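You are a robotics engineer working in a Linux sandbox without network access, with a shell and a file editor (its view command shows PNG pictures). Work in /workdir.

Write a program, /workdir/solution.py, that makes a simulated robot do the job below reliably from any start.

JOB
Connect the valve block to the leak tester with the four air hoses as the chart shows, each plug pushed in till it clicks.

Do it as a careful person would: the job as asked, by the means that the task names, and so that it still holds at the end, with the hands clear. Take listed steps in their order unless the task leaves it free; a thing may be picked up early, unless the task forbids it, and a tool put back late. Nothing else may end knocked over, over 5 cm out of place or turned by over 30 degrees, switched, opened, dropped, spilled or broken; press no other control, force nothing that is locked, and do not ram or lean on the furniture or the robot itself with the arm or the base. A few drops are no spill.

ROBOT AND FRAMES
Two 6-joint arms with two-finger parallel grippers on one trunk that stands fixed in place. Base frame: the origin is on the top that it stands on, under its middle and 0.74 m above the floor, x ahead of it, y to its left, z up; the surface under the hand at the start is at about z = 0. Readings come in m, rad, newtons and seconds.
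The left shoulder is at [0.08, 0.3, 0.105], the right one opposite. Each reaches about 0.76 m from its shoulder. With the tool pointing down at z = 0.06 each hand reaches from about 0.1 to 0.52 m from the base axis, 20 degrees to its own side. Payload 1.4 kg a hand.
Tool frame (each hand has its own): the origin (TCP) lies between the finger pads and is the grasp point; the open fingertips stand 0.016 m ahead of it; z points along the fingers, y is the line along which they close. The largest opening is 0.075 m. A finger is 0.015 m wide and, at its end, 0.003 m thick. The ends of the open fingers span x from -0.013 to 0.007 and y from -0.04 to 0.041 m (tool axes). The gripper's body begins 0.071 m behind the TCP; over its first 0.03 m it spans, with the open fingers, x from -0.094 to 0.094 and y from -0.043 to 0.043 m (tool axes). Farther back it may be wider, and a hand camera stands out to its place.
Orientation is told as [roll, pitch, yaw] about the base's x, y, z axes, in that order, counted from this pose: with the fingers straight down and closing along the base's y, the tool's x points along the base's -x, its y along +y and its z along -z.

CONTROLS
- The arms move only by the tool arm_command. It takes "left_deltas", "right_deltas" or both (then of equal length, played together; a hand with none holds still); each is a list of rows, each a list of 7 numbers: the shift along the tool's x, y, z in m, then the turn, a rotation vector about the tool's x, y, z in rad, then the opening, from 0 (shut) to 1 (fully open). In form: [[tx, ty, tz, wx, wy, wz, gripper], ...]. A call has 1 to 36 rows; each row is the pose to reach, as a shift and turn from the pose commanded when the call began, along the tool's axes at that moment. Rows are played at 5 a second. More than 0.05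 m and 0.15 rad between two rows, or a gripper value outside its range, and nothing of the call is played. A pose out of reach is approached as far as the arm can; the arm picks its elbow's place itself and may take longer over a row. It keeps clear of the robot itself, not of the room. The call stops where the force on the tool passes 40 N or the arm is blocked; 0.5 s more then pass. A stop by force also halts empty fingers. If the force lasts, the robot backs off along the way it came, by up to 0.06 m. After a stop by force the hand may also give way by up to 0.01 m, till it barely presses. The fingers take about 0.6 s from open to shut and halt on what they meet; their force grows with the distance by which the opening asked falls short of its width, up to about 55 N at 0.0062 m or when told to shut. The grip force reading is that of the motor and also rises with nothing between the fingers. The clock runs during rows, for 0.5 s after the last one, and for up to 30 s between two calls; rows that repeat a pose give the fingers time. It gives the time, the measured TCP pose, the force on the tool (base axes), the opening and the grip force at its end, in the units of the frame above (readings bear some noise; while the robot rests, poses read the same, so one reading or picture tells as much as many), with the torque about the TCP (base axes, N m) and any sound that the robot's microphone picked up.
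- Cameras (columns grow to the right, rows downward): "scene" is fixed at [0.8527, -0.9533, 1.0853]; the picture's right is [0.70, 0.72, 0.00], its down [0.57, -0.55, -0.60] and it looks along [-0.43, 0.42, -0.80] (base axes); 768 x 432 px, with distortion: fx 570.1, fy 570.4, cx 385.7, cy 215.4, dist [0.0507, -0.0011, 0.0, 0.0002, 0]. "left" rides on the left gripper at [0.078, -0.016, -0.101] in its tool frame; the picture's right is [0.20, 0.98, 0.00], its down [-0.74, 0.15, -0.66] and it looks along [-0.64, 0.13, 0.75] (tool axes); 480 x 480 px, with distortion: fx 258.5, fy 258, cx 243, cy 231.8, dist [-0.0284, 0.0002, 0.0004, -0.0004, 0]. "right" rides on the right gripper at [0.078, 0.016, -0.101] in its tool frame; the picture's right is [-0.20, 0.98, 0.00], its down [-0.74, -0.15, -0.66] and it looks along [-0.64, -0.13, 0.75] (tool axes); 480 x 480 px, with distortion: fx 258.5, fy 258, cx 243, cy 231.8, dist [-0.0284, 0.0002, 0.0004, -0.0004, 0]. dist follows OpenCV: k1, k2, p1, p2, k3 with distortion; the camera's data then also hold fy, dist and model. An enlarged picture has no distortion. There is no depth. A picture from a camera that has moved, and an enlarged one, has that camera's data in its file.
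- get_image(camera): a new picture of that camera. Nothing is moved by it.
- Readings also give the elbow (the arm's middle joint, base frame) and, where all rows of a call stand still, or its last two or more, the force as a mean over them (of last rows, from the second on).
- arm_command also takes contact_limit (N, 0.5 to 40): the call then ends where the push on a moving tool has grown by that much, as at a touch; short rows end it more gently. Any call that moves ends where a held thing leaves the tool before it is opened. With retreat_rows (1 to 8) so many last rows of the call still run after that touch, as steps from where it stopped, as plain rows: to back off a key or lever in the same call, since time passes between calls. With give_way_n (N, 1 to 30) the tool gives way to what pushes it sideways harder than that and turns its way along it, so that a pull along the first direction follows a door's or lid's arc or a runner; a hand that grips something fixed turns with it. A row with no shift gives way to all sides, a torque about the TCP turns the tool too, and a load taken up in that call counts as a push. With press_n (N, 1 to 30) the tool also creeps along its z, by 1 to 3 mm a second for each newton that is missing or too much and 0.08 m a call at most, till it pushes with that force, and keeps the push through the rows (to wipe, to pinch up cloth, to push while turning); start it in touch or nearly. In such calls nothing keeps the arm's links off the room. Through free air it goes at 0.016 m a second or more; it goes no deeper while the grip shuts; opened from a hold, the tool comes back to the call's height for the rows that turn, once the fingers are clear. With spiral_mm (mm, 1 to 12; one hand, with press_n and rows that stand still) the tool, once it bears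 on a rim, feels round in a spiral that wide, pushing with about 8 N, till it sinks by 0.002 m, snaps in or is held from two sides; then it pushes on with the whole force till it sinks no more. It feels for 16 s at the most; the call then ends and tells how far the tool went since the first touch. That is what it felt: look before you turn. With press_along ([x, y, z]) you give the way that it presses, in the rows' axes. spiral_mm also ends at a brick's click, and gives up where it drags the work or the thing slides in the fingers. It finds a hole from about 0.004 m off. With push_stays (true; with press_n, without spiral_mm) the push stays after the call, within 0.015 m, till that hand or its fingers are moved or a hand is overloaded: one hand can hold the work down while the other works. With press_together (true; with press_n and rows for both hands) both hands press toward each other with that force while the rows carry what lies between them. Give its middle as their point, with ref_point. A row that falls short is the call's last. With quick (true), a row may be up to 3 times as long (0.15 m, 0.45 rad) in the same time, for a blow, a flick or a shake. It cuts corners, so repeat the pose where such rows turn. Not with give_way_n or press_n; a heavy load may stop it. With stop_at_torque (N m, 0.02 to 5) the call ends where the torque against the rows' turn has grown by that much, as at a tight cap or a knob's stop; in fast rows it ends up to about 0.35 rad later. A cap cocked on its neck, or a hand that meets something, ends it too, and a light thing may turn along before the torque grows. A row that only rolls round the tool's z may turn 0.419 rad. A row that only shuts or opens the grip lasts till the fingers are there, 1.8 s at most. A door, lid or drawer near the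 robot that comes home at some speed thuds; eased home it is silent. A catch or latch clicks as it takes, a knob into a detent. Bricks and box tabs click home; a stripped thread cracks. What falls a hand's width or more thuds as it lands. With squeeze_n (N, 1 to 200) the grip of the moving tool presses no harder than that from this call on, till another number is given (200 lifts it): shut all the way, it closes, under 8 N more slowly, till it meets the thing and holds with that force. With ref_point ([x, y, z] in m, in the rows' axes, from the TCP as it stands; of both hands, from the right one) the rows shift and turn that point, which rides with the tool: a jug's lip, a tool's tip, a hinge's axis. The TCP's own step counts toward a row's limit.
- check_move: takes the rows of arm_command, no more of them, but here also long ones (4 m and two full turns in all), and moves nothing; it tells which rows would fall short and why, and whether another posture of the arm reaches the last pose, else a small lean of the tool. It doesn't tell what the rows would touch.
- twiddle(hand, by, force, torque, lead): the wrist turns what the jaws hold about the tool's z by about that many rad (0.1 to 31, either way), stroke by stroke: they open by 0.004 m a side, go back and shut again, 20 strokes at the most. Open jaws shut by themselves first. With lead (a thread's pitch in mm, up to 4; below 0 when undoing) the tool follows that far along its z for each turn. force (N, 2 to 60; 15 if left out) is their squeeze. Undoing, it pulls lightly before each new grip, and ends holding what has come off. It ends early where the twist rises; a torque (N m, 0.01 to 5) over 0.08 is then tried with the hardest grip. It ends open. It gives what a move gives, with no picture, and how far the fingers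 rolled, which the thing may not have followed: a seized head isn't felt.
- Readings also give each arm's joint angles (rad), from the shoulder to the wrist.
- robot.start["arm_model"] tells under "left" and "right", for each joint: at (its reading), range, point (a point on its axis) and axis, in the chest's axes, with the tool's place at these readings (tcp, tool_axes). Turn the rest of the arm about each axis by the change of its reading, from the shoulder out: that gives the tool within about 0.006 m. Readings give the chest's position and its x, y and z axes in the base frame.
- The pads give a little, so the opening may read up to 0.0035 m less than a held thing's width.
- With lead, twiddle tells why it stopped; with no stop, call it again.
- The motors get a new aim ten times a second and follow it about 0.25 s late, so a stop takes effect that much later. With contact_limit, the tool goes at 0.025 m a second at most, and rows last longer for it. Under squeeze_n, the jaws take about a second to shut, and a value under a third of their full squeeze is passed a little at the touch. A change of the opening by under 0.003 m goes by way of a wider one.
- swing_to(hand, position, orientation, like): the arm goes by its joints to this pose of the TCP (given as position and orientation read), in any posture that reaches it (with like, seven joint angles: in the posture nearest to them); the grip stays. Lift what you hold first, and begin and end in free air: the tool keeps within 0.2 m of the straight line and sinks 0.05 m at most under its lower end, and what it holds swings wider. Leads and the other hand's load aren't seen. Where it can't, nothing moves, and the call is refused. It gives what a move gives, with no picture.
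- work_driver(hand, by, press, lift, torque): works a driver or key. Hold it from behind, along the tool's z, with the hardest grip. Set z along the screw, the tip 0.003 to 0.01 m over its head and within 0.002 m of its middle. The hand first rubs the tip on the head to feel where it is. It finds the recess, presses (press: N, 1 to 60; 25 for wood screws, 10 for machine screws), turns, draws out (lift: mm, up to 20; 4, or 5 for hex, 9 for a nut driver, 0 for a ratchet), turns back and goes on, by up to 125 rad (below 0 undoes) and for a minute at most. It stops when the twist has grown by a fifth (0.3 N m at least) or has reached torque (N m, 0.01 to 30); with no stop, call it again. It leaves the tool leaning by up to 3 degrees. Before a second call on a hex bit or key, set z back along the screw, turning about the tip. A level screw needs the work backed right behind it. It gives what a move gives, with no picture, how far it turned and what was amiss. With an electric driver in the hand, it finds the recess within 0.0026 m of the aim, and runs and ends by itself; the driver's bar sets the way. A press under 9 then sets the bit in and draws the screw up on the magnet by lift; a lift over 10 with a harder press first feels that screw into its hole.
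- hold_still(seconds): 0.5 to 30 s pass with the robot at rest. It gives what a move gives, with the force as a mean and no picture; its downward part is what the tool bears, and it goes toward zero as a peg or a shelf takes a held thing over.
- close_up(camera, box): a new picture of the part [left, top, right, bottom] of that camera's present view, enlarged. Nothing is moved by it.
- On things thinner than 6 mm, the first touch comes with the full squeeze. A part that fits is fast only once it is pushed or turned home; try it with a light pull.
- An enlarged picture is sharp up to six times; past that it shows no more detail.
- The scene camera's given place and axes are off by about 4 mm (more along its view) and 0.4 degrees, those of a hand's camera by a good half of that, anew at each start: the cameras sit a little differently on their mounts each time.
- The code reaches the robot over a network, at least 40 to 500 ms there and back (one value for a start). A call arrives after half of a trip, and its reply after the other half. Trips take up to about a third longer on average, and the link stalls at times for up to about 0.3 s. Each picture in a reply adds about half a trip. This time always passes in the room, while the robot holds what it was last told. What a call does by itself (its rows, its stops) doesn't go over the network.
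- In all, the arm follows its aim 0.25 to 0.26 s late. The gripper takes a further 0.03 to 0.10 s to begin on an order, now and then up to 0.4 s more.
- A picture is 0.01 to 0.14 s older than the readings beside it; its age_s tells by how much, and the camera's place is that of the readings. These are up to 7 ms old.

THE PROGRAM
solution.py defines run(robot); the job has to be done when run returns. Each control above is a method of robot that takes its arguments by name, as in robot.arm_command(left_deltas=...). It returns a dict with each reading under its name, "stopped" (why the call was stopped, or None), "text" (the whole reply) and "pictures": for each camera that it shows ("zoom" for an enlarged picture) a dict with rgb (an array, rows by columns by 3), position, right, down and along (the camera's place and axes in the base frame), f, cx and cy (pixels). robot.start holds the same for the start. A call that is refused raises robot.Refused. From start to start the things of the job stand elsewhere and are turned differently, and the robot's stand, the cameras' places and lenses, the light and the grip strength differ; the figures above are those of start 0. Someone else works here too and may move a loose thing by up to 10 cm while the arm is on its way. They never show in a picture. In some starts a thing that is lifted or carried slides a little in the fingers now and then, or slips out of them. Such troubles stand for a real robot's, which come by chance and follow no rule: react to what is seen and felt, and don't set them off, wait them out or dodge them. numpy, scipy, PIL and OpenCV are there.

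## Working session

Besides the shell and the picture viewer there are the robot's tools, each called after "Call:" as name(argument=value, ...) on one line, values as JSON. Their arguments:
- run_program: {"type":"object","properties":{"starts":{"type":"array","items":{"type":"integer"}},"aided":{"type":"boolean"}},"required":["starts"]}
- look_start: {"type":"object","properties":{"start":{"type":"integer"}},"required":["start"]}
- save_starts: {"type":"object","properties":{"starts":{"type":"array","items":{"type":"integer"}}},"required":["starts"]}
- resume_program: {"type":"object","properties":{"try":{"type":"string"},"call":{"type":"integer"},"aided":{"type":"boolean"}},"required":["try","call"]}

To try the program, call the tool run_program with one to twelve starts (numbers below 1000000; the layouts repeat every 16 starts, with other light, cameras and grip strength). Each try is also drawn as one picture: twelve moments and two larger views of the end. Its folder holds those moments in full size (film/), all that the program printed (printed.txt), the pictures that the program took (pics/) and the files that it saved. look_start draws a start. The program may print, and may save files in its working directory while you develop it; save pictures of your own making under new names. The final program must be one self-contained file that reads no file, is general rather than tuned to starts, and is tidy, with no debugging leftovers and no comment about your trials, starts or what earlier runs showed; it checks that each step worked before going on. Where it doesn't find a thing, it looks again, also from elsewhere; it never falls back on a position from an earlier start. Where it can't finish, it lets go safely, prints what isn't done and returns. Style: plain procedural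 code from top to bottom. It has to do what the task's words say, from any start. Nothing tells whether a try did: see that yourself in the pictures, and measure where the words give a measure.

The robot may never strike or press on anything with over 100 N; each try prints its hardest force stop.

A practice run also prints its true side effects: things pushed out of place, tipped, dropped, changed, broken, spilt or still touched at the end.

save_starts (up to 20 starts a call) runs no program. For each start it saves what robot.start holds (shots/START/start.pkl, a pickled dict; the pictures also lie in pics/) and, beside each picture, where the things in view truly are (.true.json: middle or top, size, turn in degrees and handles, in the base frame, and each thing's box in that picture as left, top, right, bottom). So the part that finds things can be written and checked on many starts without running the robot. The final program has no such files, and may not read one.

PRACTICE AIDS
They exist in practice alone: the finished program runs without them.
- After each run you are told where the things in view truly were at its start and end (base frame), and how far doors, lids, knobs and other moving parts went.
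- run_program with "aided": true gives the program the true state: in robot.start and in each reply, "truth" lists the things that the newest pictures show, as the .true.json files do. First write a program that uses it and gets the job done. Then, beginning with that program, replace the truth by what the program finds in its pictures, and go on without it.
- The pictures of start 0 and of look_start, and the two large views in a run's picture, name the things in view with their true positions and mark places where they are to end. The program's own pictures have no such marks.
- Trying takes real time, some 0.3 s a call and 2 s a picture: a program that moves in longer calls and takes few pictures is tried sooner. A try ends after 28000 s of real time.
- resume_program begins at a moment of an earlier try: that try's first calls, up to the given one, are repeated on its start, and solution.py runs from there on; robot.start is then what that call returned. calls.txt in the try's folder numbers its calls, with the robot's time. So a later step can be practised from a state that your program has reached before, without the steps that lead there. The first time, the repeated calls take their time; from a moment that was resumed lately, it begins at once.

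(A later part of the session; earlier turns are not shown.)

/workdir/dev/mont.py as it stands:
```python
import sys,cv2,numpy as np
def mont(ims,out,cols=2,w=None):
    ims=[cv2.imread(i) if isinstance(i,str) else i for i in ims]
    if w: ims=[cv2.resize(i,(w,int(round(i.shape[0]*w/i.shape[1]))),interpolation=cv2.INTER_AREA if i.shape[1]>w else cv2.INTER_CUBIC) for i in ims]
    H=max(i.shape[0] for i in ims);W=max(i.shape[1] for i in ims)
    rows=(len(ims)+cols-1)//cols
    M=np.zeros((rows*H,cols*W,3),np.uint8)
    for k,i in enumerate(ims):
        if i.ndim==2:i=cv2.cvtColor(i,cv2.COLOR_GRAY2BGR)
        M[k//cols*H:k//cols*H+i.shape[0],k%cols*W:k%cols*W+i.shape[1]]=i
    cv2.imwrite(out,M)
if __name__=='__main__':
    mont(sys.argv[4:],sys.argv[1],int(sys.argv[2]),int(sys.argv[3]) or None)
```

```bash
cd /workdir/dev && cut -c1-260 ../runs/023_start44/log.txt | head -90
```

```text
    #1 t=290.6 (2s) hold_ r n=0 [229.5, -297.4, 200.2] F [-0.8, 0.0, 1.1] op 0.0272 
    #2 t=291.5 (1s) swing l n=0 [224.6, 303.9, 194.9] F [-0.9, 0.1, 0.2] op 0.027 
    #3 t=292.4 (2s) swing r n=0 [229.4, -297.0, 200.1] F [-0.9, -0.7, -0.2] op 0.0272 
    #4 pic 001_s 
    #5 pic 002_sz 
    #6 pic 003_sz 
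survey scene r(315,110,55,0.87) r(474,-450,285,0.71) y(390,-585,268,0.87) y(410,8,105,0.70) b(449,-653,270,0.87) b(360,-65,92,0.74) r<g y<rg b<ryg
plan_step ((('tester', 1, 'green'), 'haul'), 'right', 'cost 0.39 op 0.035', 'green [572.7, -306.8] -26 deg 0.00 b0.06', 'R(h,p,r)=[154.0, -20.0, 5.0]', '-> [424.9, -160.5, 72.9] R(h,p,r)=[152.0, -15.0, 0.0]')
    #7 t=302.2 (10s) arm_c r n=9 [559.2, -301.1, 66.6] F [-5.7, 0.5, -2.3] op 0.0341 
    travel True
    #8 pic 004_r 
  sight None ('true', 'r', [475.0, -462.0, 8.0], 90)
 take False
    #9 t=304.0 (1s) arm_c r n=1 [562.1, -300.5, 69.5] F [-2.8, 0.0, -0.2] op 0.043 
 put_back None
    #10 t=305.5 (1s) arm_c r n=4 [562.1, -300.2, 119.1] F [-2.7, 0.3, -0.9] op 0.043 
      nudge miss [-0.0, 0.3, -0.4] [0.1, -0.3, 0.1] dq [0, 82, -350, 264, -2, -1] trail [-1, 40, -36, 39, 3, -2] q [-0.02, 0.89, 0.56, 1.38, 1.62, 0.43]
    #11 t=308.6 (3s) arm_c r n=10 [230.1, -302.3, 201.4] F [-0.2, -0.4, 1.3] op 0.043 
    travel True
do_step False t=309 real=42 call=11
    #12 pic 005_s 
    #13 pic 006_sz 
check_ports 1
    #14 pic 007_s 
    #15 pic 008_sz 
    #16 pic 009_sz 
survey scene r(315,109,55,0.87) r(474,-450,285,0.71) y(390,-585,268,0.87) y(410,8,105,0.70) b(449,-653,270,0.87) b(360,-65,92,0.74) r<g y<rg b<ryg
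plan_step ((('tester', 1, 'green'), 'haul'), 'right', 'cost 0.24 op 0.035', 'green [555.3, -297.2] -23 deg 0.00 b0.08', 'R(h,p,r)=[156.0, -15.0, 5.0]', '-> [421.1, -173.3, 71.0] R(h,p,r)=[155.0, -15.0, 0.0]')
    #17 t=319.2 (5s) arm_c r n=9 [543.3, -294.9, 67.6] F [-4.6, -0.1, -2.4] op 0.0343 
    travel True
    #18 pic 010_r 
  sight None ('true', 'r', [475.0, -462.0, 8.0], 90)
 take False
    #19 t=321.1 (1s) arm_c r n=1 [546.2, -294.3, 69.4] F [-1.7, 0.8, -0.6] op 0.0432 
 put_back None
    #20 t=322.5 (1s) arm_c r n=4 [536.6, -294.0, 95.0] F [-1.6, 0.0, 0.2] op 0.0432 
      nudge miss [-9.6, 0.4, -24.4] [-0.1, 4.4, -0.1] dq [1, 126, -339, 290, 3, 2] trail [-2, 27, -12, 25, -2, -4] q [-0.02, 0.95, 0.53, 1.5, 1.59, 0.39]
    #21 t=325.5 (2s) arm_c r n=9 [228.9, -301.4, 201.9] F [-1.2, 0.0, 2.1] op 0.0432 
    travel True
do_step False t=326 real=69 call=21
    #22 pic 011_s 
    #23 pic 012_sz 
check_ports 1
    #24 pic 013_s 
    #25 pic 014_sz 
    #26 pic 015_sz 
survey scene r(315,109,55,0.88) r(474,-449,283,0.71) y(390,-585,268,0.87) y(410,8,105,0.70) b(449,-653,270,0.87) b(360,-65,92,0.74) r<g y<rg b<ryg
plan_step ((('tester', 1, 'green'), 'haul'), 'right', 'cost 0.58 op 0.035', 'green [598.3, -319.5] -32 deg 0.00 b0.02', 'R(h,p,r)=[147.0, -25.0, 5.0]', '-> [430.9, -140.3, 75.9] R(h,p,r)=[145.0, -30.0, 0.0]')
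    #27 t=334.9 (5s) arm_c r n=10 [582.2, -312.9, 68.5] F [-5.4, -0.2, -1.7] op 0.034 
    travel True
    #28 pic 016_r 
  sight None ('true', 'r', [475.0, -462.0, 8.0], 90)
 take False
    #29 t=336.8 (1s) arm_c r n=1 [585.1, -313.0, 69.8] F [0.3, 0.1, 0.4] op 0.0433 
 put_back None
    #30 t=338.2 (1s) arm_c r n=4 [579.2, -312.3, 107.9] F [-2.2, 0.6, -0.4] op 0.0433 
      nudge miss [-5.9, 0.7, -11.9] [0.2, 2.1, 0.1] dq [0, 94, -335, 278, -3, -1] trail [-1, 38, -28, 36, 4, -2] q [-0.03, 0.92, 0.55, 1.32, 1.69, 0.52]
    #31 t=341.3 (3s) arm_c r n=10 [229.9, -304.0, 201.7] F [-0.8, -0.3, 0.7] op 0.0433 
    travel True
do_step False t=341 real=95 call=31
    #32 pic 017_s 
    #33 pic 018_sz 
check_ports 1
    #34 pic 019_s 
    #35 pic 020_sz 
    #36 pic 021_sz 
survey scene r(315,109,55,0.87) r(474,-450,285,0.71) y(390,-585,268,0.87) y(410,8,105,0.70) b(449,-653,270,0.87) b(360,-65,92,0.74) r<g y<rg b<ryg
plan_step ((('tester', 1, 'green'), 'haul'), 'right', 'cost 0.24 op 0.035', 'green [555.3, -297.2] -23 deg 0.00 b0.08', 'R(h,p,r)=[156.0, -15.0, 5.0]', '-> [421.1, -173.3, 71.0] R(h,p,r)=[155.0, -15.0, 0.0]')
    #37 t=350.8 (4s) arm_c r n=9 [543.1, -295.0, 66.9] F [-6.3, 1.0, -2.8] op 0.0342 
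    travel True
    #38 pic 022_r 
  sight None ('true', 'r', [475.0, -462.0, 8.0], 90)
 take False
    #39 t=352.6 (1s) arm_c r n=1 [546.8, -294.8, 72.7] F [-5.5, 0.1, -1.9] op 0.0432 
 put_back None
    #40 t=354.0 (1s) arm_c r n=4 [534.5, -294.7, 69.5] F [-4.8, 0.1, -1.7] op 0.0432 
      nudge miss [-12.3, 0.1, -53.3] [0.1, 8.2, -0.1] dq [0, 194, -350, 298, 0, 1] trail [-1, 4, 19, 2, 1, -2] q [-0.02, 1.02, 0.5, 1.52, 1.58, 0.39]
    #41 t=357.1 (2s) arm_c r n=9 [228.7, -304.1, 201.7] F [-0.3, -1.8, 1.0] op 0.0432 
    travel True
do_step False t=357 real=120 call=41
    #42 pic 023_s 
    #43 pic 024_sz 
check_ports 1
    #44 pic 025_s 
    #45 pic 026_sz 
    #46 pic 027_sz 
survey scene r(315,109,55,0.87) r(474,-450,285,0.71) y(390,-585,268,0.87) y(410,8,105,0.70) b(449,-653,270,0.87) b(360,-65,92,0.74) r<g y<rg b<ryg
final
```

```bash
cd /workdir/dev && python3 mont.py ../view/a.png 3 480 ../runs/023_start44/004_r.png ../runs/023_start44/010_r.png ../runs/023_start44/016_r.png ../runs/023_start44/003_sz.png ../runs/023_start44/002_sz.png; cat p3_vision.py
```

```text
# ---------------------------------------------------------------- pictures

def look(bot, camera, box=None):
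    """A new picture, with the camera's place corrected as far as its error is known."""
    if box is None:
        reply = call(bot, "get_image", camera=camera)
    else:
        reply = call(bot, "close_up", camera=camera, box=[float(edge) for edge in box])
    pic = next(iter(reply["pictures"].values()))
    position, axes = camera_pose(pic)
    if camera in HANDS:
        tool = chained((position, axes), bot["mount"][camera])
        note_pose(bot, camera, tool)
        position, axes = chained(bot["pose"][camera], relative((position, axes), tool))
    else:
        position = position + bot["scene shift"]
    bot["picture"] = dict(pic, position=position, right=axes[:, 0], down=axes[:, 1], along=axes[:, 2])
    return bot["picture"]


def zoom_on(bot, camera, pic, points):
    """An enlarged picture of that part of pic which shows the points."""
    pixels, size = project(pic, points), np.array(pic["rgb"].shape[1::-1])
    span = np.clip(np.ptp(pixels, axis=0), size / 6, size)
    low = np.clip((pixels.min(0) + pixels.max(0) - span) / 2, 0, size - span)
    return look(bot, camera, [*low, *(low + span)])


def box_corners(low, high):
    return np.array(list(itertools.product(*zip(low, high))))


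def project(pic, points):
    local = (np.asarray(points, float) - pic["position"]) @ camera_axes(pic)
    xy = local[..., :2] / np.maximum(local[..., 2:], 1e-4)
    if "dist" in pic:
        k1, k2, p1, p2 = pic["dist"][:4]
        x, y = xy[..., 0], xy[..., 1]
        r2 = np.minimum(x * x + y * y, 4)
        radial = 1 + k1 * r2 + k2 * r2 * r2
        xy = np.stack([x * radial + 2 * p1 * x * y + p2 * (r2 + 2 * x * x),
                       y * radial + p1 * (r2 + 2 * y * y) + 2 * p2 * x * y], -1)
    return xy * [pic["f"], pic.get("fy", pic["f"])] + [pic["cx"], pic["cy"]]


def at_height(pic, pixels, height):
    """Where the rays through the pixels meet a level plane."""
    xy = (np.asarray(pixels, float) - [pic["cx"], pic["cy"]]) / [pic["f"], pic.get("fy", pic["f"])]
    if "dist" in pic:
        xy = xy / (1 + pic["dist"][0] * np.sum(xy * xy, -1, keepdims=True))
    rays = np.concatenate([xy, np.ones_like(xy[..., :1])], -1) @ camera_axes(pic).T
    return pic["position"] + rays * (height - pic["position"][2]) / np.minimum(rays[..., 2:], -1e-3)


def sample(image, pixels):
    """The image's values at an array of pixels of any shape."""
    flat = np.asarray(pixels, np.float32).reshape(1, -1, 2)
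    parts = [cv2.remap(image, flat[:, k:k + 30000], None, cv2.INTER_LINEAR, borderMode=cv2.BORDER_REPLICATE)
             for k in range(0, flat.shape[1], 30000)]
    return np.hstack(parts).reshape(np.shape(pixels)[:-1] + image.shape[2:])


def in_view(pic, pixels, margin=2):
    height, width = pic["rgb"].shape[:2]
    return np.all((pixels > margin) & (pixels < np.array([width, height]) - 1 - margin), axis=-1)


def behind_box(eye, points, low, high):
    """Which of the points a box hides from the eye."""
    rays = points - eye + 1e-9
    bounds = (low - eye) / rays, (high - eye) / rays
    enters, leaves = np.minimum(*bounds).max(-1), np.maximum(*bounds).min(-1)
    return (enters < leaves) & (leaves > 0) & (enters < 1)


def edge_samples(segments, step):
    """Points and tangents along line segments."""
    points, tangents = [], []
    for a, b in segments:
        count = max(1, int(np.linalg.norm(b - a) / step))
        points += [a + (b - a) * (k + 0.5) / count for k in range(count)]
        tangents += [unit(b - a)] * count
    return np.array(points), np.array(tangents)


def edge_normals(pic, points, tangents):
    pixels = project(pic, points)
    along = project(pic, points + 1e-4 * tangents) - pixels
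    along /= np.linalg.norm(along, axis=-1, keepdims=True)
    return pixels, np.stack([-along[..., 1], along[..., 0]], -1)


def fit_edges(pic, image, edges, pose, reaches, firmness):
    """Move a pose till its model edges lie on the picture's. Returns the pose and the share of edges that do.

    In a grey image the edges must be brighter to their right; in a colour image any step counts.
    firmness holds the turns about the pose's own axes near where they began.
    """
    origin, axes = pose
    for reach in reaches:
        points = placed((origin, axes), edges[0])
        pixels, normals = edge_normals(pic, points, edges[1] @ axes.T)
        seen = in_view(pic, pixels, reach + 2)
        if seen.sum() < 30:
            return pose, 0.0
        points, pixels, normals = points[seen], pixels[seen], normals[seen]
        offsets = np.arange(-reach - 1, reach + 1.1, 0.5)
        profile = sample(image, pixels[:, None] + offsets[None, :, None] * normals[:, None])
        slope, offsets = profile[:, 2:] - profile[:, :-2], offsets[1:-1]
        slope = slope if slope.ndim == 2 else np.linalg.norm(slope, axis=-1)
        best = np.argmax(slope * (1 - 0.3 * (offsets / reach) ** 2), axis=1)
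        peak = slope[np.arange(len(best)), best]
        crest = np.maximum(slope - 0.6 * peak[:, None], 0) * (np.abs(offsets - offsets[best, None]) <= 2)
        found = crest @ offsets / (crest.sum(1) + 1e-9)
        clear = (peak > 0.35 * np.median(peak)) & (np.abs(offsets[best]) < reach)
        middle = points.mean(0)
        moves = [np.broadcast_to(axis, points.shape) for axis in np.eye(3)]
        moves += [np.cross(axis, points - middle) for axis in axes.T]
        J = np.array([np.sum((project(pic, points + 1e-5 * move) - pixels) * normals, 1) / 1e-5 for move in moves]
                     + [np.ones(len(points))]).T      # the last unknown: by how much blur shifts all edges
        prior = np.diag([1e3, 1e3, 1e3, *firmness, 1 if image.ndim == 2 else 1e6])
        turned = np.r_[0, 0, 0, turn_of(pose[1].T @ axes), 0]
        weight = clear * 1.0
        for _ in range(5):
            step = np.linalg.solve((J.T * weight) @ J + prior, (J.T * weight) @ found - prior @ turned)
            miss = found - J @ step
            weight = clear / (1 + (miss / (0.2 * reach)) ** 2)
        spin = turn(axes @ step[3:6])
        origin, axes = middle + step[:3] + spin @ (origin - middle), spin @ axes
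    return (origin, axes), np.mean(clear & (np.abs(miss) < 0.35 * reaches[-1]))


# ---------------------------------------------------------------- the labels on the units

LABEL_HEIGHT = 0.037   # of the strip on top of a unit, over its ports


def label_outlines(name, shift=0.0):
    """Outlines of the strip and its print, in the unit's frame: from the middle of its ports, x out of its face."""
    return [np.c_[np.reshape(outline, (-1, 2)) * 1e-5 + [0, shift], np.full(len(outline) // 2, LABEL_HEIGHT)]
            for outline in LABELS[name]]


def outline_edges(outlines, step):
    return edge_samples([pair for outline in outlines for pair in zip(outline, np.roll(outline, -1, 0))], step)


def draw_outlines(outlines, cell, x_range, y_range):
    """A strip as it reads, in cells of that size: rows along the unit's x, columns along its y."""
    corner = np.array([y_range[0], x_range[0]])
    size = np.round(np.array([x_range[1] - x_range[0], y_range[1] - y_range[0]]) / cell).astype(int)
    fine = np.zeros(size * 4, np.uint8)
    cv2.fillPoly(fine, [np.round(((outline[:, 1::-1] - corner) * 4 / cell - 0.5) * 16).astype(np.int32)
                        for outline in outlines], 255, shift=4)
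    return cv2.resize(fine, None, fx=0.25, fy=0.25, interpolation=cv2.INTER_AREA).astype(np.float32)


def search_label(pic, outlines, pose, y_range, cell, spread, yaws, rises):
    """Rough poses near pose, best first, at which that stretch of the label matches the picture."""
    grey = pic["rgb"].astype(np.float32).mean(2)
    x_range = (-0.023 - 6 * cell, -0.005 + 6 * cell)
    template = cv2.GaussianBlur(draw_outlines(outlines, cell, x_range, y_range), (0, 0), 1.5)
    y, x = np.meshgrid(np.arange(y_range[0] - spread, y_range[1] + spread, cell) + cell / 2,
                       np.arange(x_range[0] - spread, x_range[1] + spread, cell) + cell / 2)
    grid = np.stack([x, y, np.full_like(x, LABEL_HEIGHT)], -1)
    pivot = np.array([np.mean(x_range), np.mean(y_range), LABEL_HEIGHT])
    matches = []
    for rise, yaw in itertools.product(rises, yaws):
        axes = pose[1] @ turn(UP * yaw)
        origin = placed(pose, pivot) - axes @ pivot + UP * rise
        view = cv2.GaussianBlur(sample(grey, project(pic, placed((origin, axes), grid))), (0, 0), 1.5)
        scores = cv2.matchTemplate(view, template, cv2.TM_CCOEFF_NORMED)
        for _ in range(2):
            _, score, _, (column, row) = cv2.minMaxLoc(scores)
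            matches.append((score, (origin + axes @ [row * cell - spread, column * cell - spread, 0], axes)))
            cv2.circle(scores, (column, row), int(0.015 / cell), -1, -1)
    return [match[1] for match in sorted(matches, key=lambda match: -match[0])]


def fit_label(pic, outlines, pose, boxes=()):
    """fit_edges for a label, leaving out what the boxes hide and what is seen at a grazing angle."""
    points, tangents = outline_edges(outlines, 0.0006)
    eye = relative(camera_pose(pic), pose)[0]
    steepness = (eye[2] - LABEL_HEIGHT) / np.linalg.norm(points - eye, axis=1)
    shown = steepness > min(0.35, 0.6 * steepness.max())
    for low, high in boxes:
        shown &= ~behind_box(eye, points, np.array(low), np.array(high))
    sharp = cv2.GaussianBlur(pic["rgb"].astype(np.float32).mean(2), (0, 0), 0.7)
    return fit_edges(pic, sharp, (points[shown], tangents[shown]), pose, (8, 6, 4, 3, 2, 2), (20, 20, 20))


def find_label(pic, name, pose, near):
    """Pose of a unit as a hand camera's data make it appear, or None. It is expected at pose, the hand at near."""
    outlines, boxes = label_outlines(name), UNIT_BOXES[name][1:]
    centre = np.clip(((0.6 * near + 0.4 * pic["position"] - pose[0]) @ pose[1])[1], -0.06, 0.06)
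    fits = [fit_label(pic, outlines, pose, boxes)]
    for tilt in (0, 0.1, -0.1):
        if max(share for _, share in fits) < 0.88:
            guesses = search_label(pic, outlines, (pose[0], pose[1] @ turn(AHEAD * tilt)),
                                   (max(-0.1, centre - 0.06), min(0.1, centre + 0.06)), 0.0005, 0.04,
                                   np.arange(-0.15, 0.16, 0.05), np.arange(-0.018, 0.02, 0.006))
            fits += [fit_label(pic, outlines, guess, boxes) for guess in guesses[:3]]
    found, share = max(fits, key=lambda fit: fit[1])
    return found if share > 0.8 else None


# ---------------------------------------------------------------- plugs

PLUG_FLATS = 0.01475    # across its eight-sided body, between the middles of the bevels
PLUG_BODY = 0.0256
PLUG_TIP = 0.015
TIP_RADIUS = 0.0031


def plug_corners():
    """Corners of the body's front face. A plug's frame lies in that face, x along the tip, z down."""
    angles = np.pi / 8 + np.arange(8) * np.pi / 4
    return PLUG_FLATS / 2 / np.cos(np.pi / 8) * np.stack([0 * angles, np.sin(angles), -np.cos(angles)], -1)


def plug_edges(eye):
    """The edges of a gripped plug that show from eye, given in the plug's frame."""
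    corners, side = plug_corners(), unit(np.cross(eye, AHEAD))
    facing = [unit(corners[k - 1] + corners[k]) @ unit(eye - corners[k]) > 0.1 for k in range(8)]
    segments = [(s * side * TIP_RADIUS + AHEAD * 0.002, s * side * TIP_RADIUS + AHEAD * 0.011) for s in (-1, 1)]
    for k in range(8):
        a, b = 0.9 * corners[k - 1] + 0.1 * corners[k], 0.1 * corners[k - 1] + 0.9 * corners[k]
        if (a + b) @ eye > 0 or abs((a + b) @ side) / 2 > TIP_RADIUS + 0.001:
            segments.append((a, b))
        if facing[k]:
            segments.append((a - AHEAD * PLUG_BODY, b - AHEAD * PLUG_BODY))
        sides_seen = int(facing[k]) + int(facing[(k + 1) % 8])
        if sides_seen:
            segments.append((corners[k] - AHEAD * 0.001, corners[k] - AHEAD * (0.012 if sides_seen == 2 else 0.005)))
    return edge_samples(segments, 0.0008)


def find_held_plug(pic, tool, pitch):
    """Pose of the gripped plug in the tool's frame, and the share of its edges seen; pitch is the expected one."""
    image = np.sqrt(pic["rgb"].astype(np.float32) + 4)
    soft, sharp = cv2.GaussianBlur(image, (0, 0), 2.5), cv2.GaussianBlur(image, (0, 0), 1.2)
    places = placed(tool, np.mgrid[0.004:0.026:7e-4, -0.003:0.0031:1e-3, 0.001:0.0181:7e-4].reshape(3, -1).T)
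    guesses = []
    for tilt, spin in itertools.product(pitch + np.arange(-0.3, 0.31, 0.1), (-0.26, 0, 0.26)):
        axes = tool[1] @ turn([0, tilt, 0]) @ turn([spin, 0, 0])
        edges = plug_edges((pic["position"] - placed(tool, [0.015, 0, 0.008])) @ axes)
        points = places[:, None] + edges[0][::3] @ axes.T
        pixels, normals = project(pic, points), edge_normals(pic, points[len(points) // 2], edges[1][::3] @ axes.T)[1]
        steps = np.linalg.norm(sample(soft, pixels + 2 * normals) - sample(soft, pixels - 2 * normals), axis=-1)
        score = np.minimum(steps, 1.5).mean(1)
        guesses.append((score.max(), edges, (places[score.argmax()], axes)))
    guesses.sort(key=lambda guess: -guess[0])
    fits = [fit_edges(pic, sharp, edges, pose, (8, 6, 4, 4), (300, 300, 1e4)) for _, edges, pose in guesses[:6]]
    pose, share = max(fits, key=lambda fit: fit[1])
    return relative(pose, tool), share


COLOURS = {"red": (2, 0.6), "yellow": (46, 0.6), "green": (138, 0.42), "blue": (220, 0.53)}   # hue, saturation
PLUG_HEIGHT = 0.0075    # of its axis, as it lies on the bench


def colour_maps(pic):
    """For each hose colour, how much of it each pixel shows (0 to 1)."""
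    rgb = cv2.GaussianBlur(pic["rgb"].astype(np.float32), (0, 0), 0.6)
    some = rgb[::4, ::4].reshape(-1, 3)
    greys = some[(np.ptp(some, axis=1) < 0.3 * some.max(1)) & (some.max(1) > 35)]
    if len(greys):
        white = np.median(greys, axis=0)
        rgb *= white.mean() / white
    chroma = (rgb @ np.array([1, -0.5 + 0.866j, -0.5 - 0.866j])) / (rgb.max(2) + 12)
    maps = {}
    for colour, (hue, saturation) in COLOURS.items():
        turned = chroma * np.exp(-1j * np.radians(hue)) / saturation
        off_hue = np.maximum(np.abs(turned.imag) - 0.15 * turned.real, 0)
        maps[colour] = np.clip(1.15 * (turned.real - 2 * off_hue) - 0.1, 0, 1).astype(np.float32)
    return maps


def pixels_per_metre(pic, points):
    return pic["f"] / np.maximum((points - pic["position"]) @ pic["along"], 0.02)


def plug_outlines(pic, centre, heading):
    """Outlines in the picture of the body and of the first bit of hose, for a plug whose body lies at centre."""
    ahead, side = level(heading), level(heading + np.pi / 2)
    angles = np.linspace(0, 2 * np.pi, 12, endpoint=False)[:, None]
    ring = side * np.cos(angles) + UP * np.sin(angles)
    body = [centre + ahead * s * PLUG_BODY / 2 + ring * 0.0079 for s in (-1, 1)]
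    hose = [centre - ahead * 0.023 + ring * 0.003, centre - ahead * 0.04 + ring * 0.003 - UP * 0.002]
    return [project(pic, np.vstack(part)) for part in (body, hose)]


def match_plug(pic, image, centre, headings, fineness):
    """The best match (score, centre, heading) of a lying plug within a centimetre of centre."""
    middle, zoom = project(pic, centre), fineness / pixels_per_metre(pic, centre)
    half, slack = int(0.04 * fineness), int(0.011 * fineness)
    offsets = np.arange(-half - slack, half + slack + 1) / zoom
    patch = sample(image, middle + np.stack(np.meshgrid(offsets, offsets), -1))
    best = (-1, centre, headings[0])
    for heading in headings:
        template = np.zeros((2 * half + 1, 2 * half + 1), np.uint8)
        body, hose = [cv2.convexHull(np.round(((outline - middle) * zoom + half) * 16).astype(np.int32))
                      for outline in plug_outlines(pic, centre, heading)]
        cv2.fillConvexPoly(template, hose, 180, shift=4)
        cv2.fillConvexPoly(template, body, 255, shift=4)
        template = cv2.GaussianBlur(template.astype(np.float32), (0, 0), 0.0005 * fineness)
        _, score, _, place = cv2.minMaxLoc(cv2.matchTemplate(patch, template, cv2.TM_CCOEFF_NORMED))
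        if score > best[0]:
            best = (score, at_height(pic, middle + (np.array(place) - slack) / zoom, centre[2]), heading)
    return best


def find_plugs(pic, image, places):
    """The plugs that lie at any of the places, best first: (score, centre of the body, heading of the tip)."""
    if not len(places):
        return []
    pixels = project(pic, places)
    circle = np.array([level(angle)[:2] for angle in np.arange(8) * np.pi / 4])
    rings = pixels[:, None] + circle * 0.005 * pixels_per_metre(pic, places)[:, None, None]
    thick = np.sort(sample(image, rings), axis=1)[:, 1:4].mean(1)
    plugs = []
    for _ in range(8):
        best = np.argmax(thick)
        if thick[best] < 0.45:
            break
        plug = match_plug(pic, image, places[best], np.radians(np.arange(0, 360, 15)), 1000)
        plug = match_plug(pic, image, plug[1], plug[2] + np.radians(np.arange(-16, 17, 2)), 2500)
        if plug[0] > 0.6 and all(np.linalg.norm(plug[1] - other[1]) > 0.013 for other in plugs):
            plugs.append(plug)
        thick[np.linalg.norm(pixels - pixels[best], axis=1) < 0.016 * pixels_per_metre(pic, places[best])] = 0
    return sorted(plugs, key=lambda plug: -plug[0])


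def bench_grid(low, high, height, step):
    x, y = np.meshgrid(np.arange(low[0], high[0], step), np.arange(low[1], high[1], step))
    return np.stack([x, y, np.full_like(x, height)], -1)
```

View /workdir/view/a.png

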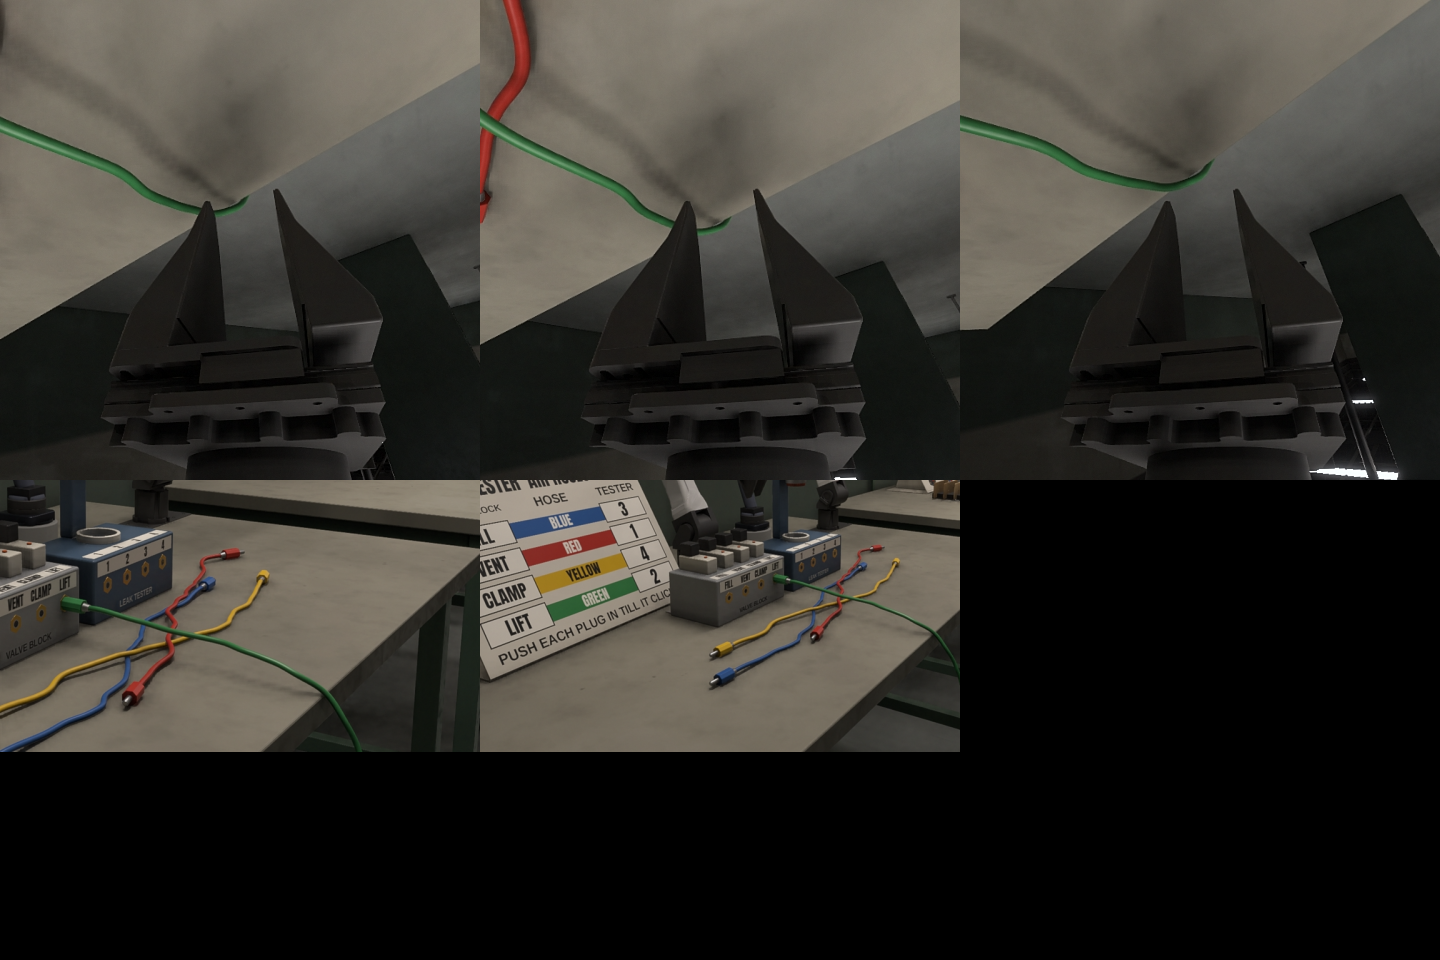

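```bash
cd /workdir/dev && cat p1_geom.py
```

```text
"""Connect the valve block to the leak tester with four air hoses, as the chart shows.

A hand plugs in with its camera over the label strip of the unit. A plug that cannot be taken in the grip
needed for that is first laid down somewhere handier, by whichever hand reaches it.
"""
import itertools

import cv2
import numpy as np
from scipy.sparse import csgraph
from scipy.spatial import KDTree
from scipy.spatial.transform import Rotation

# ---------------------------------------------------------------- geometry

AHEAD, SIDE, UP = np.eye(3)
TOOL_DOWN = np.diag([-1.0, 1.0, -1.0])

PORT_STEP = 0.046       # between the ports of a unit; from one unit to the other it is twice that
PORT_HEIGHT = 0.045
PORT_PLACES = PORT_STEP * np.array([-1.5, -0.5, 0.5, 1.5])
PORTS = {"valve": ["FILL", "VENT", "CLAMP", "LIFT"], "tester": ["1", "2", "3", "4"]}
UNIT_PLACES = {"valve": -2.5 * PORT_STEP, "tester": 2.5 * PORT_STEP}

# What each unit fills, as low and high corners in its frame: from the middle of its ports, x out of its face.
UNIT_BOXES = {
    "valve": [((-0.11, -0.1, -0.05), (0.0, 0.1, 0.037)),
              ((-0.105, -0.085, 0.0), (-0.028, 0.085, 0.06)),
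              ((-0.105, -0.085, 0.0), (-0.073, 0.085, 0.086))],
    "tester": [((-0.11, -0.1, -0.05), (0.0, 0.1, 0.037)),
               ((-0.11, -0.018, 0.0), (-0.09, 0.018, 0.204)),
               ((-0.11, -0.022, 0.153), (-0.036, 0.022, 0.204))],
}


def unit(v):
    return np.asarray(v, float) / max(np.linalg.norm(v), 1e-12)


def wrap(angle):
    return (angle + np.pi) % (2 * np.pi) - np.pi


def level(heading):
    """Level unit vectors with these headings."""
    return np.stack([np.cos(heading), np.sin(heading), np.zeros_like(heading, float)], -1)


def heading_of(v):
    return np.arctan2(v[..., 1], v[..., 0])


def turn(vector):
    """Rotation matrix of a rotation vector."""
    return cv2.Rodrigues(np.asarray(vector, float))[0]


def turn_of(matrix):
    """Rotation vector of a rotation matrix."""
    return Rotation.from_matrix(matrix).as_rotvec()


def turns(axis, angles):
    """Rotation matrices about one axis."""
    cross, angles = np.cross(np.eye(3), axis), np.asarray(angles, float)[..., None, None]
    return np.eye(3) + np.sin(angles) * cross + (1 - np.cos(angles)) * cross @ cross


def applied(matrices, vectors):
    return (matrices @ np.asarray(vectors, float)[..., None])[..., 0]


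def placed(pose, points):
    """Points given in a pose's frame. A pose is a pair: origin and axes."""
    return pose[0] + np.asarray(points, float) @ pose[1].T


def chained(frame, pose):
    return placed(frame, pose[0]), frame[1] @ pose[1]


def relative(pose, frame):
    """The pose as seen from the frame."""
    return frame[1].T @ (pose[0] - frame[0]), frame[1].T @ pose[1]


def combinations(*values):
    """One array for each list of values, which together run through all their combinations."""
    return [grid.ravel() for grid in np.meshgrid(*values, indexing="ij")]


def camera_axes(pic):
    return np.array([pic["right"], pic["down"], pic["along"]]).T


def camera_pose(pic):
    return np.array(pic["position"]), Rotation.from_matrix(camera_axes(pic)).as_matrix()


def tool_axes(heading, pitch=0.0, roll=0.0):
    """Tool over a level line: camera side toward heading, fingers pitched that way, then rolled about the line."""
    return turns(UP, np.asarray(heading) - np.pi) @ turns(AHEAD, roll) @ turns(SIDE, pitch) @ TOOL_DOWN


# ---------------------------------------------------------------- arm model

JOINTS = [0, 1, 3, 4, 5, 6]
UPRIGHT = np.array([0, 0, 0, 0, np.pi / 2, 0])      # joint angles with the arm and the tool straight up
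LIMIT_MARGIN = 0.015
ROOM_BEHIND = 0.125                                 # between the robot's axis and the back of the bench
STRAIGHTEST_ELBOW = 0.58
ELBOW_RESERVE = np.array([0, 0, 0.06, 0, 0, 0])     # left out of plans, for corrections


def arm_model(start, hand):
    given = start["arm_model"][hand]
    chest = np.array(start["chest position"])
    low, high = np.array(given["range"])[JOINTS].T
    arm = {"at": np.array(given["at"])[JOINTS], "low": low + LIMIT_MARGIN, "high": high - LIMIT_MARGIN,
           "points": np.array(given["point"])[JOINTS] + chest,
           "axes": np.array([unit(given["axis"][j]) for j in JOINTS]),
           "tcp": np.array(given["tcp"]) + chest, "camera": [0.078, 0.016 if hand == "right" else -0.016, -0.101],
           "tool": Rotation.from_matrix(np.array(given["tool_axes"]).T).as_matrix()}
    arm["low"][2] = STRAIGHTEST_ELBOW
    arm["tcp"], arm["tool"], arm["points"], arm["axes"] = forward(arm, UPRIGHT)
    arm["at"] = UPRIGHT
    return arm


def forward(arm, q):
    """TCP, tool axes, and a point on and the axis of each joint, for one or many sets of joint angles."""
    q = np.asarray(q, float)
    R, shift = np.broadcast_to(np.eye(3), q.shape[:-1] + (3, 3)), np.zeros(3)
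    points, axes = [], []
    for k, (point, axis) in enumerate(zip(arm["points"], arm["axes"])):
        points.append(R @ point + shift)
        axes.append(R @ axis)
        R = R @ turns(axis, q[..., k] - arm["at"][k])
        shift = points[-1] - R @ point
    return R @ arm["tcp"] + shift, R @ arm["tool"], np.stack(points, -2), np.stack(axes, -2)


def inverse(arm, position, R):
    """Joint angles for one or many poses, limits aside. Out of reach, the elbow comes out straight."""
    base, shoulder, elbow, pitch_joint, yaw_joint, roll_joint = arm["points"]
    wrist_up = np.r_[roll_joint[:2], yaw_joint[2]]
    R = R @ arm["tool"].T
    wrist = position - R @ (arm["tcp"] - wrist_up) - base
    azimuth = heading_of(wrist)
    R = turns(UP, -azimuth) @ R
    pitch = np.arctan2(R[..., 0, 2], R[..., 2, 2]) % (2 * np.pi)
    yaw, roll = -np.arcsin(np.clip(R[..., 1, 2], -1, 1)), np.arctan2(R[..., 1, 0], R[..., 1, 1])
    upper, fore, hand, offset = [v[2] + 1j * v[0] for v in (elbow - shoulder, pitch_joint - elbow,
                                                           wrist_up - pitch_joint, shoulder - base)]
    reach = wrist[..., 2] + 1j * np.hypot(wrist[..., 0], wrist[..., 1]) - offset - hand * np.exp(1j * pitch)
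    cosine = (np.abs(reach) ** 2 - abs(upper) ** 2 - abs(fore) ** 2) / (2 * abs(upper * fore))
    bend = np.arccos(np.clip(cosine, -1, 1)) - np.angle(fore / upper)
    lean = np.angle(reach / (upper + fore * np.exp(1j * bend)))
    signs = np.sign(arm["axes"][range(6), [2, 1, 1, 1, 0, 2]])
    return arm["at"] + signs * np.stack([azimuth, lean, bend, pitch - lean - bend, yaw, roll], -1)


def slack(arm, q):
    """By how much the joint nearest to a limit stays inside it."""
    return np.minimum(q - arm["low"], arm["high"] - q).min(-1)


def fingertip_drop(R, opening):
    """How far the lowest corner of the fingers' ends lies below the TCP."""
    return np.maximum(-0.006 * R[..., 2, 0], 0.004 * R[..., 2, 0]) + (opening / 2 + 0.002) * np.abs(R[..., 2, 1]) \
        - 0.016 * R[..., 2, 2]


def arm_spheres(arm, q, opening):
    """Centres and radii of spheres that cover the arm."""
    tcp, tool, points, axes = forward(arm, q)
    half, hand = opening / 2, [arm["camera"] + [0.019], [0.04, 0, -0.118, 0.018], [-0.044, 0, -0.13, 0.035]]
    for side in (-1, 1):
        hand += [[0.001, side * half, 0.011, 0.005], [-0.001, side * (half + 0.002), -0.005, 0.007],
                 [-0.002, side * (half + 0.005), -0.02, 0.008], [-0.028, side * (half + 0.005), -0.024, 0.008]]
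        hand += [[x, side * (half + 0.019), z, 0.011] for x, z in
                 ((-0.004, -0.042), (-0.004, -0.062), (-0.045, -0.05), (-0.085, -0.065))]
        hand += [[x, side * 0.03, -0.088, 0.016] for x in (-0.008, -0.045, -0.08)]
    hand = np.array(hand)
    shoulder, elbow, pitch_joint, yaw_joint = (points[..., k:k + 1, :] for k in (1, 2, 3, 4))
    centres = [tcp[..., None, :] + hand[:, :3] @ np.swapaxes(tool, -1, -2),
               shoulder + (elbow - shoulder) * np.linspace(0.3, 1, 8)[:, None],
               elbow + (pitch_joint - elbow) * np.linspace(0.15, 1, 7)[:, None],
               yaw_joint + axes[..., 4:5, :] * np.array([[-0.04], [0.0], [0.04]])]
    return np.concatenate(centres, -2), np.r_[hand[:, 3], [0.06] * 8, [0.05] * 7, [0.04] * 3]


def clearance(arm, q, opening, boxes):
    """Least distance of the arm from the boxes (frame, low corner, high corner), the wall and the bench."""
    centres, radii = arm_spheres(arm, q, opening)
    least = np.min((centres[..., 2] - radii)[..., radii > 0.0075], axis=-1)      # the fingertips may touch the bench
    least = np.minimum(least, np.min(centres[..., 0] - radii, axis=-1) + ROOM_BEHIND)
    for frame, low, high in boxes:
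        local = (centres - frame[0]) @ frame[1]
        outside = np.maximum(np.maximum(low - local, local - high), 0)
        least = np.minimum(least, np.min(np.linalg.norm(outside, axis=-1) - radii, axis=-1))
    return least
```

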